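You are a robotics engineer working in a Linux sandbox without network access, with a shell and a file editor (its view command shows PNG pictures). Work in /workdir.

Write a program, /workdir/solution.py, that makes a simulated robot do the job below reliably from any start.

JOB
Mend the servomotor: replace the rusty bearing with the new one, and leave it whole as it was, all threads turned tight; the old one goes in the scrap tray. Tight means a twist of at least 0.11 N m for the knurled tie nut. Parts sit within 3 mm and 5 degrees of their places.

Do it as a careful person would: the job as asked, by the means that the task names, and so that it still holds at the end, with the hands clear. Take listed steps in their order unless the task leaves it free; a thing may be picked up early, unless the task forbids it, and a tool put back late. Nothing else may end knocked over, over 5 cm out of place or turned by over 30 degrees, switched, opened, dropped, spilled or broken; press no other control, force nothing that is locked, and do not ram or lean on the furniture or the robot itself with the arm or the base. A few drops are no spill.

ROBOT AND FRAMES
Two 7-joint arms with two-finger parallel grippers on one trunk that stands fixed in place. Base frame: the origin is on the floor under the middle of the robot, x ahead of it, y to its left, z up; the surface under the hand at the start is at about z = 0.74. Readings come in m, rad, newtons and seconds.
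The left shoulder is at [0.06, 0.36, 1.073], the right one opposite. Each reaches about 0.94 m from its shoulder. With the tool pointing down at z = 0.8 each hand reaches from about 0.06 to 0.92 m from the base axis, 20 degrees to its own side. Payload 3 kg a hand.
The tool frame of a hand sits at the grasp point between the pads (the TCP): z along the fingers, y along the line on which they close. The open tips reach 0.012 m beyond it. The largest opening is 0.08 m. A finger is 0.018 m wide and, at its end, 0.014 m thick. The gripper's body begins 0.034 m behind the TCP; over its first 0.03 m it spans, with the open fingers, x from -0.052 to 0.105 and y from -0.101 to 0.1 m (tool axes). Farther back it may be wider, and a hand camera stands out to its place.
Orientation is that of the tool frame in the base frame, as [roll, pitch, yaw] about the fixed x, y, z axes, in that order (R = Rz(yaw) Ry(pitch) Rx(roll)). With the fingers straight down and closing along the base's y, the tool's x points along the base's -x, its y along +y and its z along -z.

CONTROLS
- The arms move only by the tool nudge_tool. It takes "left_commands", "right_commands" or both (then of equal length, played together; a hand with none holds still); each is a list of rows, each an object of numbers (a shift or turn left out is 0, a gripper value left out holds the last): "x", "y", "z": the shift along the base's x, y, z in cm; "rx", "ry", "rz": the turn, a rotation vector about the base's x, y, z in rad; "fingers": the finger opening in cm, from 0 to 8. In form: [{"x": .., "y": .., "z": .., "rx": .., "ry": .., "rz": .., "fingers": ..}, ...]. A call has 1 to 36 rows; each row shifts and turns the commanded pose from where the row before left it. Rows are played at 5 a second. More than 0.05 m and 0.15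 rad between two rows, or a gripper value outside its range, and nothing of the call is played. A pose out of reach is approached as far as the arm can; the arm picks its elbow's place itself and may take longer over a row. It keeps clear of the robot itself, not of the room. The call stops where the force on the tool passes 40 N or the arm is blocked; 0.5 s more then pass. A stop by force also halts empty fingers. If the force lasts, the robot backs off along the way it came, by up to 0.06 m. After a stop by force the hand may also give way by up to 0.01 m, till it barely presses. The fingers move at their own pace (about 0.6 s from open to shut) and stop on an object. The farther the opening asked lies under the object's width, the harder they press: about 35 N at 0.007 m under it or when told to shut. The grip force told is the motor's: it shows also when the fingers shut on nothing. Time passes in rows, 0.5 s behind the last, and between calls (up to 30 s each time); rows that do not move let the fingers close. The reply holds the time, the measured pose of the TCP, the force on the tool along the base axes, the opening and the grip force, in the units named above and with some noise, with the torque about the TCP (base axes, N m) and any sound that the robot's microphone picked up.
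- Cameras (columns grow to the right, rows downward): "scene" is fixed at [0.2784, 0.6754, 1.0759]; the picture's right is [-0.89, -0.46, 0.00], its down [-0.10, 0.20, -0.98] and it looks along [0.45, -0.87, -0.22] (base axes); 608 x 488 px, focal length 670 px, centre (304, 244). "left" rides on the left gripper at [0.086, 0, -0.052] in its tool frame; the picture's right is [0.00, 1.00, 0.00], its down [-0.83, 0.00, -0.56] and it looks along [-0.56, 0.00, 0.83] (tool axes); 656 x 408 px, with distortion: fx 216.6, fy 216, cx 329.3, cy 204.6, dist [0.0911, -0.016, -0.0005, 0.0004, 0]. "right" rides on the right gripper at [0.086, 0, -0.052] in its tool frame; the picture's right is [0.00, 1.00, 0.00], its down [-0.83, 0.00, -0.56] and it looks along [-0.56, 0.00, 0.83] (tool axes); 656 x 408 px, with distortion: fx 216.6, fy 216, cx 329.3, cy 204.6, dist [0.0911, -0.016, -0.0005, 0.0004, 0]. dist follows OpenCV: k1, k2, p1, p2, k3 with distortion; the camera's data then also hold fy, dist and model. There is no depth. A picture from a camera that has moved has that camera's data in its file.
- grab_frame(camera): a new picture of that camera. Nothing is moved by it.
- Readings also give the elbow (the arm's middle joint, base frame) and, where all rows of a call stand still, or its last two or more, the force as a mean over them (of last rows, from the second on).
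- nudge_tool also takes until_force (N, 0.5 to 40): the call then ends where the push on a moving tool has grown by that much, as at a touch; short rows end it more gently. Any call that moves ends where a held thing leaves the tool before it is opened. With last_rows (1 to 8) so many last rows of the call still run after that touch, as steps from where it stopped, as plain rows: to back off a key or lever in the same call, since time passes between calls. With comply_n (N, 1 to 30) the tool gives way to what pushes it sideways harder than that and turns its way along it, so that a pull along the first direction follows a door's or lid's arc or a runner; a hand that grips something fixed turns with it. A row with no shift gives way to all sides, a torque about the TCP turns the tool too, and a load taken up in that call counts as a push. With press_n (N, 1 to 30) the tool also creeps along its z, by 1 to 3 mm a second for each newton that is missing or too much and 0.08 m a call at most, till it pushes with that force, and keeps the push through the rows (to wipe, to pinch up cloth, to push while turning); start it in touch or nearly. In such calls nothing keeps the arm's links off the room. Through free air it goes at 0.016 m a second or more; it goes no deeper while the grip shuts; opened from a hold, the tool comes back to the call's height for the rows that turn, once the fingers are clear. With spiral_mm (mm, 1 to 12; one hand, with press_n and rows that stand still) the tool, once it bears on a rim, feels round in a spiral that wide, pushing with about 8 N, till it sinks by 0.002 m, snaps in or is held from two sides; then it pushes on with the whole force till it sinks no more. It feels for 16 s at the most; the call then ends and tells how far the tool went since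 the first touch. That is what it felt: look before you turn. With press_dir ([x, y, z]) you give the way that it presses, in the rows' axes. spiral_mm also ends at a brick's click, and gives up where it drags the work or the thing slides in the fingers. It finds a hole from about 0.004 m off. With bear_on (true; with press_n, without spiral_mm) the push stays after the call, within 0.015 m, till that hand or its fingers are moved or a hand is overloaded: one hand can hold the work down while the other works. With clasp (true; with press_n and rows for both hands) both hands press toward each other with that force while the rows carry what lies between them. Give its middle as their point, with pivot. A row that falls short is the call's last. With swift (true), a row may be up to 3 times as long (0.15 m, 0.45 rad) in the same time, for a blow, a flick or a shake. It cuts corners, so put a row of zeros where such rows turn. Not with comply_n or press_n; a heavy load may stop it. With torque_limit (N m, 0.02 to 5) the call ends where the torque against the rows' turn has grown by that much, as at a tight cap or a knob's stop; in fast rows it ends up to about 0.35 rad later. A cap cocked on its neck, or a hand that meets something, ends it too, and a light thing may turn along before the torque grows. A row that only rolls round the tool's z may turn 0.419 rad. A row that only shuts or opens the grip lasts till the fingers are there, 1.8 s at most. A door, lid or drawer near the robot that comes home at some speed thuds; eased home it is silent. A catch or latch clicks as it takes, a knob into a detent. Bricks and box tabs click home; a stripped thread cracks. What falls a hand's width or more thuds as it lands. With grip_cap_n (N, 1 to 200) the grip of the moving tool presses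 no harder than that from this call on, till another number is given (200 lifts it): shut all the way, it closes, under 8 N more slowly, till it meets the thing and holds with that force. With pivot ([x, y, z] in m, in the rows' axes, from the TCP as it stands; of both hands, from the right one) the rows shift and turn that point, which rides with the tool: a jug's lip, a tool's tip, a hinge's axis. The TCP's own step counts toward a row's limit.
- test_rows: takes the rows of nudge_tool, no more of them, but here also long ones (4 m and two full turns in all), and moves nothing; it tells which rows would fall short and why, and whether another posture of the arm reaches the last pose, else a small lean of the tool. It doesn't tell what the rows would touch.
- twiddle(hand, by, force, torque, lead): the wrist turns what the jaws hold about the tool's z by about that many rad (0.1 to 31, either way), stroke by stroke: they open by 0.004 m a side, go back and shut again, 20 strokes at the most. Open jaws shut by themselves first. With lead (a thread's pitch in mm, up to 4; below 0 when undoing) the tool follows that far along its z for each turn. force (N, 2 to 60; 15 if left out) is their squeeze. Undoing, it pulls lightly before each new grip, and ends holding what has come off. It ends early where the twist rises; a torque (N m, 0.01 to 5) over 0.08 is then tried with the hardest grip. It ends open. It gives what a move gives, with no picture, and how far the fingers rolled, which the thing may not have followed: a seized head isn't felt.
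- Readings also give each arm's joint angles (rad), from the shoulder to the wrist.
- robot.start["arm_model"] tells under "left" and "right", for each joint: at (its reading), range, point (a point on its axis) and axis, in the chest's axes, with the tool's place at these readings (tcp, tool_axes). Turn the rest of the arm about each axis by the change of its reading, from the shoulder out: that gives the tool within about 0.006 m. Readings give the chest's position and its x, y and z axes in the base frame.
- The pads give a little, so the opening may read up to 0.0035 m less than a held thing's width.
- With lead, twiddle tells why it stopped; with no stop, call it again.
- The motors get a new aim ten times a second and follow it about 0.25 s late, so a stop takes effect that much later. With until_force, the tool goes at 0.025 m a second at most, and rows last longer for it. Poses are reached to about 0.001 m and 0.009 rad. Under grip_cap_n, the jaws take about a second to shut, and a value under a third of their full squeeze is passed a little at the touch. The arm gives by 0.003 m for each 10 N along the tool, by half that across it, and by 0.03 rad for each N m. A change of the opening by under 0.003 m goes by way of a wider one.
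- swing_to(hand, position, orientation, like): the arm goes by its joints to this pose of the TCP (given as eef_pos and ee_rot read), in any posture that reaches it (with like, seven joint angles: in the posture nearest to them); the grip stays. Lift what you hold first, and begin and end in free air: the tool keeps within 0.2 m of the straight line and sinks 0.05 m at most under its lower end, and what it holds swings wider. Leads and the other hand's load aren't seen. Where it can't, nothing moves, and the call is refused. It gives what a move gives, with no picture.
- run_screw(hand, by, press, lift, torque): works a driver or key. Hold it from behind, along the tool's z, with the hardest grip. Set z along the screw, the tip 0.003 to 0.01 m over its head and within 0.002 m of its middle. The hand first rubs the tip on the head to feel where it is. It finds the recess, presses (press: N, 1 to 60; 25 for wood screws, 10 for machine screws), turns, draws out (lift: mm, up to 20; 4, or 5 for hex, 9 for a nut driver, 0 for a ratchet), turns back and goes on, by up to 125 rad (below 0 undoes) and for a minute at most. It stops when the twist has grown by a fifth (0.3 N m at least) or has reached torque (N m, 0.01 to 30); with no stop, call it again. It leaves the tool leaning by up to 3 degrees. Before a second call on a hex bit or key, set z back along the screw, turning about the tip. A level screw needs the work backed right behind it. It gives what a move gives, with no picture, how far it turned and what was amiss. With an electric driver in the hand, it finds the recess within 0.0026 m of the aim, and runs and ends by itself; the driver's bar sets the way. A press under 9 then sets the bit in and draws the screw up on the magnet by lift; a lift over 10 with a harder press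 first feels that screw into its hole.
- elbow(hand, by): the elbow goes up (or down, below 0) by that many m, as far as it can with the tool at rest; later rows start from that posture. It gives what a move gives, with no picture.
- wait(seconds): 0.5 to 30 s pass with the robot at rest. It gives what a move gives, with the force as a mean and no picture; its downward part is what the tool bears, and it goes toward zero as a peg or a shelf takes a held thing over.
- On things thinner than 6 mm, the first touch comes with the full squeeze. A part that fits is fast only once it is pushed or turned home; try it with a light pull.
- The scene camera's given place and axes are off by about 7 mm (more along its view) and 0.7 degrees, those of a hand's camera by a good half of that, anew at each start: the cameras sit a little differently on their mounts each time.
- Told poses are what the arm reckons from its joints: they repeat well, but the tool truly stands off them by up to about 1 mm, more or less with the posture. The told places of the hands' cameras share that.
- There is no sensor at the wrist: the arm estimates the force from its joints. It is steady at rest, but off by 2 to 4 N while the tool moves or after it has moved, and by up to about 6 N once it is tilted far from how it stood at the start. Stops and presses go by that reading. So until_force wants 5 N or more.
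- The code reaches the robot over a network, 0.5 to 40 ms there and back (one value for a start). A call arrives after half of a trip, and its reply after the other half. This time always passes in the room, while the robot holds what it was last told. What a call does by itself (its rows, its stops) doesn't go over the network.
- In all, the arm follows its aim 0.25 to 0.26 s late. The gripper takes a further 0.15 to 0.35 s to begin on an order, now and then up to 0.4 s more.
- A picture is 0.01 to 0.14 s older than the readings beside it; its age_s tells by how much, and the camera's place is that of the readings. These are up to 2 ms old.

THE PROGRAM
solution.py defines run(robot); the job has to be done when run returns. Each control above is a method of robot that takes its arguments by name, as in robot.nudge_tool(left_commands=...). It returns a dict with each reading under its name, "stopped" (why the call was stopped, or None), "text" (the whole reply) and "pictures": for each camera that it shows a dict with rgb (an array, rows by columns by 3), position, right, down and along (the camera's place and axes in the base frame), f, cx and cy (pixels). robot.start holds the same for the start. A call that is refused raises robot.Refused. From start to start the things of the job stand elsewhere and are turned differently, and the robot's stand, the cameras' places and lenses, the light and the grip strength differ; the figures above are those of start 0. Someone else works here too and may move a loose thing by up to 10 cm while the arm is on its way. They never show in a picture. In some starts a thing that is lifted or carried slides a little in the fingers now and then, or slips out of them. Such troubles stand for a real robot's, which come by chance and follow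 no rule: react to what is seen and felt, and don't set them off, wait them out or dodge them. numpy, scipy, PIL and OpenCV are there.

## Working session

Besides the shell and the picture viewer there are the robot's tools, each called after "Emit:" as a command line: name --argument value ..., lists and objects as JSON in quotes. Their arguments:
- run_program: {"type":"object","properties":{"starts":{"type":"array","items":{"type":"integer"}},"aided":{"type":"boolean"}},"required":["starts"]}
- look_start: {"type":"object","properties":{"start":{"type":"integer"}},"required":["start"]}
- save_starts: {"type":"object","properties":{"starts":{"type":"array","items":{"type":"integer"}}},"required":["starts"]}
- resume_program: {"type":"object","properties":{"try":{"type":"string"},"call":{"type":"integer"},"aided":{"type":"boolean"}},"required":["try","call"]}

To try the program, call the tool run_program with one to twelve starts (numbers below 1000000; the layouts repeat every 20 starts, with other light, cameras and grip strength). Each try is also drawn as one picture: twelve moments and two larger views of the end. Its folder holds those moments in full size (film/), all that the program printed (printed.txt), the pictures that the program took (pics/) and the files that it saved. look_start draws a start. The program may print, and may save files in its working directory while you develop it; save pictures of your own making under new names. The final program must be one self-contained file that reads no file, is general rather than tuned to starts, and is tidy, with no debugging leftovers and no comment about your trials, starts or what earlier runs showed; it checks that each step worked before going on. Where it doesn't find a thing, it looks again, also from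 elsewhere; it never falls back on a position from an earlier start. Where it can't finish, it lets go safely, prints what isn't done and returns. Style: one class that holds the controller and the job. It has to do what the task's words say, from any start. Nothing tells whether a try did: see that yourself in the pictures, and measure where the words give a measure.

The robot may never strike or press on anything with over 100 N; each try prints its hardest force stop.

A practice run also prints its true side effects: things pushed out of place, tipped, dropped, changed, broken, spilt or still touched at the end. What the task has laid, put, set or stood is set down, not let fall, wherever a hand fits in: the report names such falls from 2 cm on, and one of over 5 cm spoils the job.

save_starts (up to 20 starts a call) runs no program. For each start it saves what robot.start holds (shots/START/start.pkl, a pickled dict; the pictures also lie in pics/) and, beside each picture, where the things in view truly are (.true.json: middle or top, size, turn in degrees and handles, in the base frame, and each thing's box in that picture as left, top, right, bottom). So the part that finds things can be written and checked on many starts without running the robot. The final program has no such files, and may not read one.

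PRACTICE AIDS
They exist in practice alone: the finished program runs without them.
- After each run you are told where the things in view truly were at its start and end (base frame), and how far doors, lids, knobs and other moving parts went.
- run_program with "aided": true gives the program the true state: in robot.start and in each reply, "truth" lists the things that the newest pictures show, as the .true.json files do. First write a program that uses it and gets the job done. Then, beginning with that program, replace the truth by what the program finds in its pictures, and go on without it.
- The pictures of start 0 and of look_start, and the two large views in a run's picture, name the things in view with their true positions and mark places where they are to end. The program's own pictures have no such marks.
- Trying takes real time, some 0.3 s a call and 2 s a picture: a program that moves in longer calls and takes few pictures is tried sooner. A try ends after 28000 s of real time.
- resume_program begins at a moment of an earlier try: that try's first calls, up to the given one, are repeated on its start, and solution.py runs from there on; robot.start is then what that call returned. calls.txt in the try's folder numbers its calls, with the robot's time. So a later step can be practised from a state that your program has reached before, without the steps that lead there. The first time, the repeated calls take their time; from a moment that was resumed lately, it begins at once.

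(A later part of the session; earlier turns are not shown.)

Emit:
resume_program --try "012_start3" --call 387 --aided true

```text
start 3: the program ran to its end; ended at 738 s after 47 calls; force stops 0; side effects: mr nut1 is still touched; picture: runs/013_start3/film.png
truly, at the start (base frame, m): motor service stand middle [0.528, -0.06, 0.785], turned -71.0 degrees; new bearing middle [0.548, 0.21, 0.758], turned -100.0 degrees; motor front cap middle [0.528, -0.06, 0.813], turned -71.0 degrees; knurled tie nut middle [0.543, -0.03, 0.831], turned -71.0 degrees; knurled tie nut middle [0.514, -0.09, 0.831], turned -71.0 degrees; belt pulley middle [0.528, -0.06, 0.837], turned -71.0 degrees; scrap tray top [0.596, -0.253, 0.744], turned -127.0 degrees; motor parts board middle [0.62, 0.268, 0.75], turned -100.0 degrees; scrap tray middle [0.596, -0.253, 0.752], turned -127.0 degrees; servomotor leaflet middle [0.884, 0.036, 0.873], turned -87.0 degrees
truly, at the end (base frame, m): motor service stand middle [0.528, -0.06, 0.785], turned -71.0 degrees; motor rotor middle [0.528, -0.06, 0.801], turned -69.0 degrees; motor front cap middle [0.528, -0.059, 0.813], turned -71.0 degrees; knurled tie nut middle [0.632, 0.338, 0.758], turned 17.0 degrees; knurled tie nut middle [0.542, -0.03, 0.831], turned -80.0 degrees; rusty bearing middle [0.592, -0.245, 0.747], turned -2.0 degrees; scrap tray top [0.596, -0.253, 0.744], turned -127.0 degrees; scrap tray middle [0.596, -0.253, 0.752], turned -127.0 degrees; motor parts board middle [0.62, 0.269, 0.75], turned -100.0 degrees; servomotor leaflet middle [0.884, 0.036, 0.873], turned -87.0 degrees
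30.  841.8] yaw=-33.4 tilt=[-0.05 -0.08] F=[-0.7, -1.0, 0.5] M=[0.05, 0.01, 0.09] w=0.0159 g=39.9 stop=None []
wait{'seconds': 0.5} t=716.9 p=[542.8 -30.  841.8] yaw=-35.9 tilt=[-0.09 -0.12] F=[-0.6, -0.6, 1.4] M=[0.02, -0.04, 0.12] w=0.0159 g=39.8 stop=None []
      NUT -61.0 [0.822, 0.841] stand [0.528, -0.06, 0.785] -71.0
wait{'seconds': 0.5} t=718.6 p=[542.8 -30.  841.8] yaw=-38.1 tilt=[-0.02 -0.03] F=[0.2, -1.2, 0.9] M=[0.11, 0.07, 0.08] w=0.0159 g=40.2 stop=None []
wait{'seconds': 0.5} t=720.4 p=[542.8 -30.  841.8] yaw=-40.3 tilt=[0.02 0.02] F=[-1.2, -0.6, 0.7] M=[0.06, -0.07, 0.14] w=0.0159 g=39.7 stop=None []
      NUT -65.0 [0.822, 0.841] stand [0.528, -0.06, 0.785] -71.0
wait{'seconds': 0.5} t=722.1 p=[542.8 -30.  841.8] yaw=-42.9 tilt=[0.02 0.02] F=[0.8, -0.3, 1.8] M=[0.05, 0.11, 0.14] w=0.0159 g=39.7 stop=None []
wait{'seconds': 0.5} t=723.8 p=[542.8 -30.  841.8] yaw=-45.0 tilt=[0.02 0.02] F=[0.6, -0.2, 1.3] M=[0.12, 0.07, 0.13] w=0.0159 g=39.9 stop=None []
      NUT -69.0 [0.822, 0.841] stand [0.528, -0.06, 0.785] -71.0
wait{'seconds': 0.5} t=725.5 p=[542.8 -30.  841.8] yaw=-47.3 tilt=[0.02 0.02] F=[0.8, -1.3, 0.9] M=[0.12, 0.05, 0.17] w=0.0159 g=40.2 stop=None []
wait{'seconds': 0.5} t=727.3 p=[542.8 -30.  841.8] yaw=-49.8 tilt=[0.02 0.02] F=[1.6, -1.5, 0.2] M=[0.17, 0.2, 0.21] w=0.0159 g=39.9 stop=None []
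      NUT -74.0 [0.822, 0.841] stand [0.528, -0.06, 0.785] -71.0
wait{'seconds': 0.5} t=729.0 p=[542.6 -29.7 841.9] yaw=-56.5 tilt=[-0.11 -0.  ] F=[-0.5, 1.0, 1.0] M=[-0.04, -0.02, 0.24] w=0.0159 g=40.2 stop=None []
wait{'seconds': 0.5} t=730.7 p=[542.7 -29.9 841.9] yaw=-63.4 tilt=[-0.03 -0.02] F=[0.9, 0.0, 5.7] M=[0.03, -0.01, 0.03] w=0.0157 g=40.1 stop=None []
      NUT -76.0 [0.822, 0.841] stand [0.528, -0.06, 0.785] -71.0
wait{'seconds': 0.5} t=732.5 p=[542.7 -29.8 841.9] yaw=-70.2 tilt=[-0.03 -0.01] F=[0.1, -1.1, 3.0] M=[0.12, 0.04, 0.16] w=0.0156 g=40.1 stop=None []
wait{'seconds': 0.5} t=734.2 p=[542.8 -29.8 841.9] yaw=-77.3 tilt=[-0.2  -0.05] F=[1.3, -1.2, 2.8] M=[0.06, -0.11, 0.1] w=0.0156 g=40.3 stop=None []
      NUT -77.0 [0.822, 0.841] stand [0.528, -0.06, 0.785] -71.0
wait{'seconds': 0.5} t=735.9 p=[542.8 -29.8 841.9] yaw=-84.1 tilt=[-0.03 -0.  ] F=[0.5, 0.6, 3.7] M=[-0.06, -0.06, 0.08] w=0.0156 g=40.1 stop=None []
wait{'seconds': 0.5} t=737.6 p=[542.8 -29.7 841.9] yaw=-90.7 tilt=[-0.02  0.  ] F=[1.4, 1.3, 3.7] M=[-0.18, -0.03, 0.03] w=0.0157 g=40.0 stop=None []
      NUT -80.0 [0.822, 0.841] stand [0.528, -0.06, 0.785] -71.0
```

```bash
cd /workdir/runs/013_start3; cut -c1-330 printed.txt | head -14; tail -1 calls.txt
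```

```text
nudge_tool{} t=704.6 p=[542.4 -30.6 839.7] yaw=-144.9 tilt=[0.38 0.16] F=[0.5, -0.6, 0.3] M=[0.18, 0.04, 0.04] w=0.0238 g=0.0 stop=None []
nudge_tool{} t=706.1 p=[542.3 -30.6 839.6] yaw=-30.4 tilt=[-0.04  0.39] F=[0.3, -0.4, 0.2] M=[0.0, 0.04, 0.01] w=0.0238 g=0.0 stop=None []
nudge_tool{} t=707.9 p=[542.6 -30.1 841.7] yaw=-17.1 tilt=[ 0.08 -0.12] F=[0.2, -1.4, 1.2] M=[0.11, 0.04, 0.06] w=0.0238 g=0.0 stop=None []
nudge_tool{} t=708.6 p=[543.  -29.6 841.8] yaw=-28.6 tilt=[-0.1  -0.18] F=[0.7, -1.1, 1.1] M=[0.06, 0.01, 0.02] w=0.0238 g=0.0 stop=None []
wait{'seconds': 0.5} t=709.6 p=[543.  -29.6 841.8] yaw=-28.6 tilt=[-0.1  -0.18] F=[0.5, -1.0, 1.1] M=[0.04, 0.02, 0.01] w=0.0238 g=0.0 stop=None []
nudge_tool{} t=710.3 p=[543.1 -29.6 841.8] yaw=-31.5 tilt=[-0.11 -0.18] F=[0.9, -0.9, 1.0] M=[0.09, 0.1, 0.04] w=0.0238 g=0.1 stop=None []
wait{'seconds': 0.5} t=711.3 p=[543.  -29.6 841.8] yaw=-31.4 tilt=[-0.11 -0.18] F=[0.6, -0.4, 1.3] M=[0.03, 0.07, 0.06] w=0.0238 g=0.1 stop=None []
nudge_tool{'grip_cap_n': 200} t=712.5 p=[542.8 -30.  841.8] yaw=-31.4 tilt=[-0.11 -0.18] F=[-0.4, -2.9, 0.4] M=[0.15, 0.03, 0.0] w=0.0159 g=40.1 stop=None []
wait{'seconds': 0.5} t=713.5 p=[542.8 -30.  841.8] yaw=-31.4 tilt=[-0.11 -0.18] F=[-0.1, -2.8, -0.4] M=[0.09, 0.12, 0.02] w=0.0159 g=39.8 stop=None []
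      NUT -56.0 [0.822, 0.841] stand [0.528, -0.06, 0.785] -71.0
wait{'seconds': 0.5} t=715.2 p=[542.8 -30.  841.8] yaw=-33.4 tilt=[-0.05 -0.08] F=[-0.7, -1.0, 0.5] M=[0.05, 0.01, 0.09] w=0.0159 g=39.9 stop=None []
wait{'seconds': 0.5} t=716.9 p=[542.8 -30.  841.8] yaw=-35.9 tilt=[-0.09 -0.12] F=[-0.6, -0.6, 1.4] M=[0.02, -0.04, 0.12] w=0.0159 g=39.8 stop=None []
      NUT -61.0 [0.822, 0.841] stand [0.528, -0.06, 0.785] -71.0
wait{'seconds': 0.5} t=718.6 p=[542.8 -30.  841.8] yaw=-38.1 tilt=[-0.02 -0.03] F=[0.2, -1.2, 0.9] M=[0.11, 0.07, 0.08] w=0.0159 g=40.2 stop=None []
434 737.6 s grab_frame
```

```bash
cd /workdir; cat > dev/base.py <<'EOF'
import numpy as np, cv2, pickle, math
from scipy.spatial.transform import Rotation as Rot
Z=np.array([0,0,1.])
def R_of(rpy): return Rot.from_euler('xyz', rpy).as_matrix()
def down(yaw=0.0, pitch=0.0):
    return Rot.from_euler('z', yaw).as_matrix() @ np.diag([-1.,1,-1]) @ Rot.from_euler('y', pitch).as_matrix()
def yaw_of(R): return math.atan2(-R[1,0],-R[0,0])
def wrap(a,c=0,per=2*np.pi): return c+(a-c+per/2)%per-per/2

class Dev:
    def __init__(s, robot, h='left'):
        s.r=robot; s.last=robot.start; s.h=h
        s.cmd={k:[s.pose(k)[0],wrap(yaw_of(s.pose(k)[1]),-1.6 if k=='left' else 0),0.0] for k in ('left','right')}
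    def call(s, name, show=True, **k):
        s.last=getattr(s.r,name)(**k)
        if show: s.brief(name+str({a:b for a,b in k.items() if 'commands' not in a}))
        return s.last
    def brief(s,tag=''):
        L=s.last; h=s.h
        p,R=s.pose(h)
        extra=[l[:150] for l in L['text'].split('\n') if not l.startswith(('left','right','chest','time','truth','stop'))]
        tilt=np.degrees(R[:2,2]).round(2)
        print(f"{tag} t={L['time']} p={(p*1000).round(1)} e={((p-s.cmd[h][0])*1000).round(1)} yaw={np.degrees(yaw_of(R)):.1f} tilt={tilt} F={L[h+'_force']} M={L[h+'_moment']} w={L[h+'_grip_width']} g={L[h+'_grasp_force']} stop={str(L['stopped'])[:110]} {extra}")
    def pose(s,h=None):
        h=h or s.h
        return np.array(s.last[h+'_eef_pos']), R_of(s.last[h+'_ee_rot'])
    def rows(s,rows,show=True,**k): return s.call('nudge_tool',show=show,**{s.h+'_commands':rows},**k)
    def move(s,p=None,yaw=None,pitch=0.0,f=None,step=0.045,astep=0.14,show=True,still=0,**k):
        p0,y0,q0=s.cmd[s.h]
        p=p0 if p is None else np.array(p,float); yaw=y0 if yaw is None else yaw
        if np.allclose(p[:2],p0[:2]) and pitch==q0==0 and abs(p[2]-p0[2])<0.002: astep=0.41
        n=max(1,int(np.ceil(max(np.linalg.norm(p-p0)/step,np.hypot(yaw-y0,pitch-q0)/astep))))
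        rows=[]
        for i in range(n):
            Ra=down(y0+(yaw-y0)*i/n,q0+(pitch-q0)*i/n); Rb=down(y0+(yaw-y0)*(i+1)/n,q0+(pitch-q0)*(i+1)/n)
            rv=Rot.from_matrix(Rb@Ra.T).as_rotvec(); d=(p-p0)*100/n
            row=dict(x=d[0],y=d[1],z=d[2],rx=rv[0],ry=rv[1],rz=rv[2])
            if f is not None: row['fingers']=f*100
            rows.append(row)
        rows+=[{'x':0}]*still
        s.cmd[s.h]=[p,yaw,pitch]
        while rows:
            s.rows(rows[:36],show=show,**k); rows=rows[36:]
            if s.last['stopped']:
                if not show: s.brief('STOP')
                q,R=s.pose(); d=p-p0
                s.cmd[s.h]=[p0+d*((q-p0)@d)/(d@d) if 'until_force' in k else q,wrap(yaw_of(R),(yaw+y0)/2),pitch]
                break
        return s.last
    def dz(s,dz,step=0.01,**k): return s.move(s.cmd[s.h][0]+Z*dz,step=step,**k)
    def grip(s,f,**k): return s.rows([{'fingers':f*100}],**k)
    def snap(s,name,cam=None,truth=None):
        cam=cam or s.h
        r=s.r.grab_frame(camera=cam)
        p=r['pictures'][cam]
        s.truth=r.get('truth')
        pickle.dump(dict(pic=p,hand=cam,read={k:v for k,v in s.last.items() if k!='pictures'},now={k:v for k,v in r.items() if k!='pictures'},truth=r.get('truth')),open(name+'.pkl','wb'))
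        if truth is not None:
            for t in s.truth or []:
                if 'centre' in t and 'size' in t and any(w in t['name'] for w in truth): print('     T',name,t['name'],t['centre'],t['size'],t['yaw'],t['tilt'],t['foot_top_z'])
        return p
    def thing(s,name,src=None):
        return [t for t in (src or s.r.start['truth']) if t['name']==name and 'centre' in t]
EOF
cat > dev/c1.py <<'EOF'
def run(robot):
    d=Dev(robot,'right')
    def motor():
        T=d.truth
        c=np.mean([t['centre'] for t in T if t['name'] in('belt pulley','knurled tie nut','motor service stand','motor front cap')],0); c[2]=0
        return c,np.radians(d.thing('motor service stand',T)[0]['yaw'])
    d.truth=robot.start['truth']
    m,sy=motor()
    d.move([0.45,-0.45,1.05],show=False); d.h='left'
    diag=wrap(sy+np.radians(135),-0.8,np.pi)
    d.move(m+Z*0.96,-0.5)
    d.snap('a0',truth=['stand']); m,sy=motor()
    d.move(m+Z*0.89,diag)
    d.snap('a1')
    d.move(m+Z*0.88,diag,pitch=0.4)
    d.snap('a2')
    d.move(m+Z*0.87,diag); d.move(yaw=diag-np.pi/2,f=0.05,still=2)
    d.snap('a3')
    d.move(yaw=diag+np.pi/2 if diag<-0.6 else diag-np.pi,f=0.08)
    d.snap('a4')
    d.move(yaw=diag,f=0.035)
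    d.snap('a5')
    d.move(m+Z*0.843,step=0.01); d.grip(0)
    d.snap('a6')
    d.grip(0.035); d.move(m+Z*0.90,f=0.035)
    b=np.array(d.thing('motor parts board')[0]['centre'])
    d.move([b[0],b[1],0.90],0,f=0.08)
    d.snap('a7',truth=['board','new'])
    d.move([0.45,0.45,1.0],show=False)
    d.h='right'
    d.move(m+Z*0.89,wrap(diag,0.5,np.pi))
    d.snap('r0',truth=['stand','tray'])
    print([d.last[k] for k in d.last if 'allow' in k or 'right_joint' in k])
EOF
cat dev/base.py dev/c1.py > solution.py
```

```text
(no output)
```

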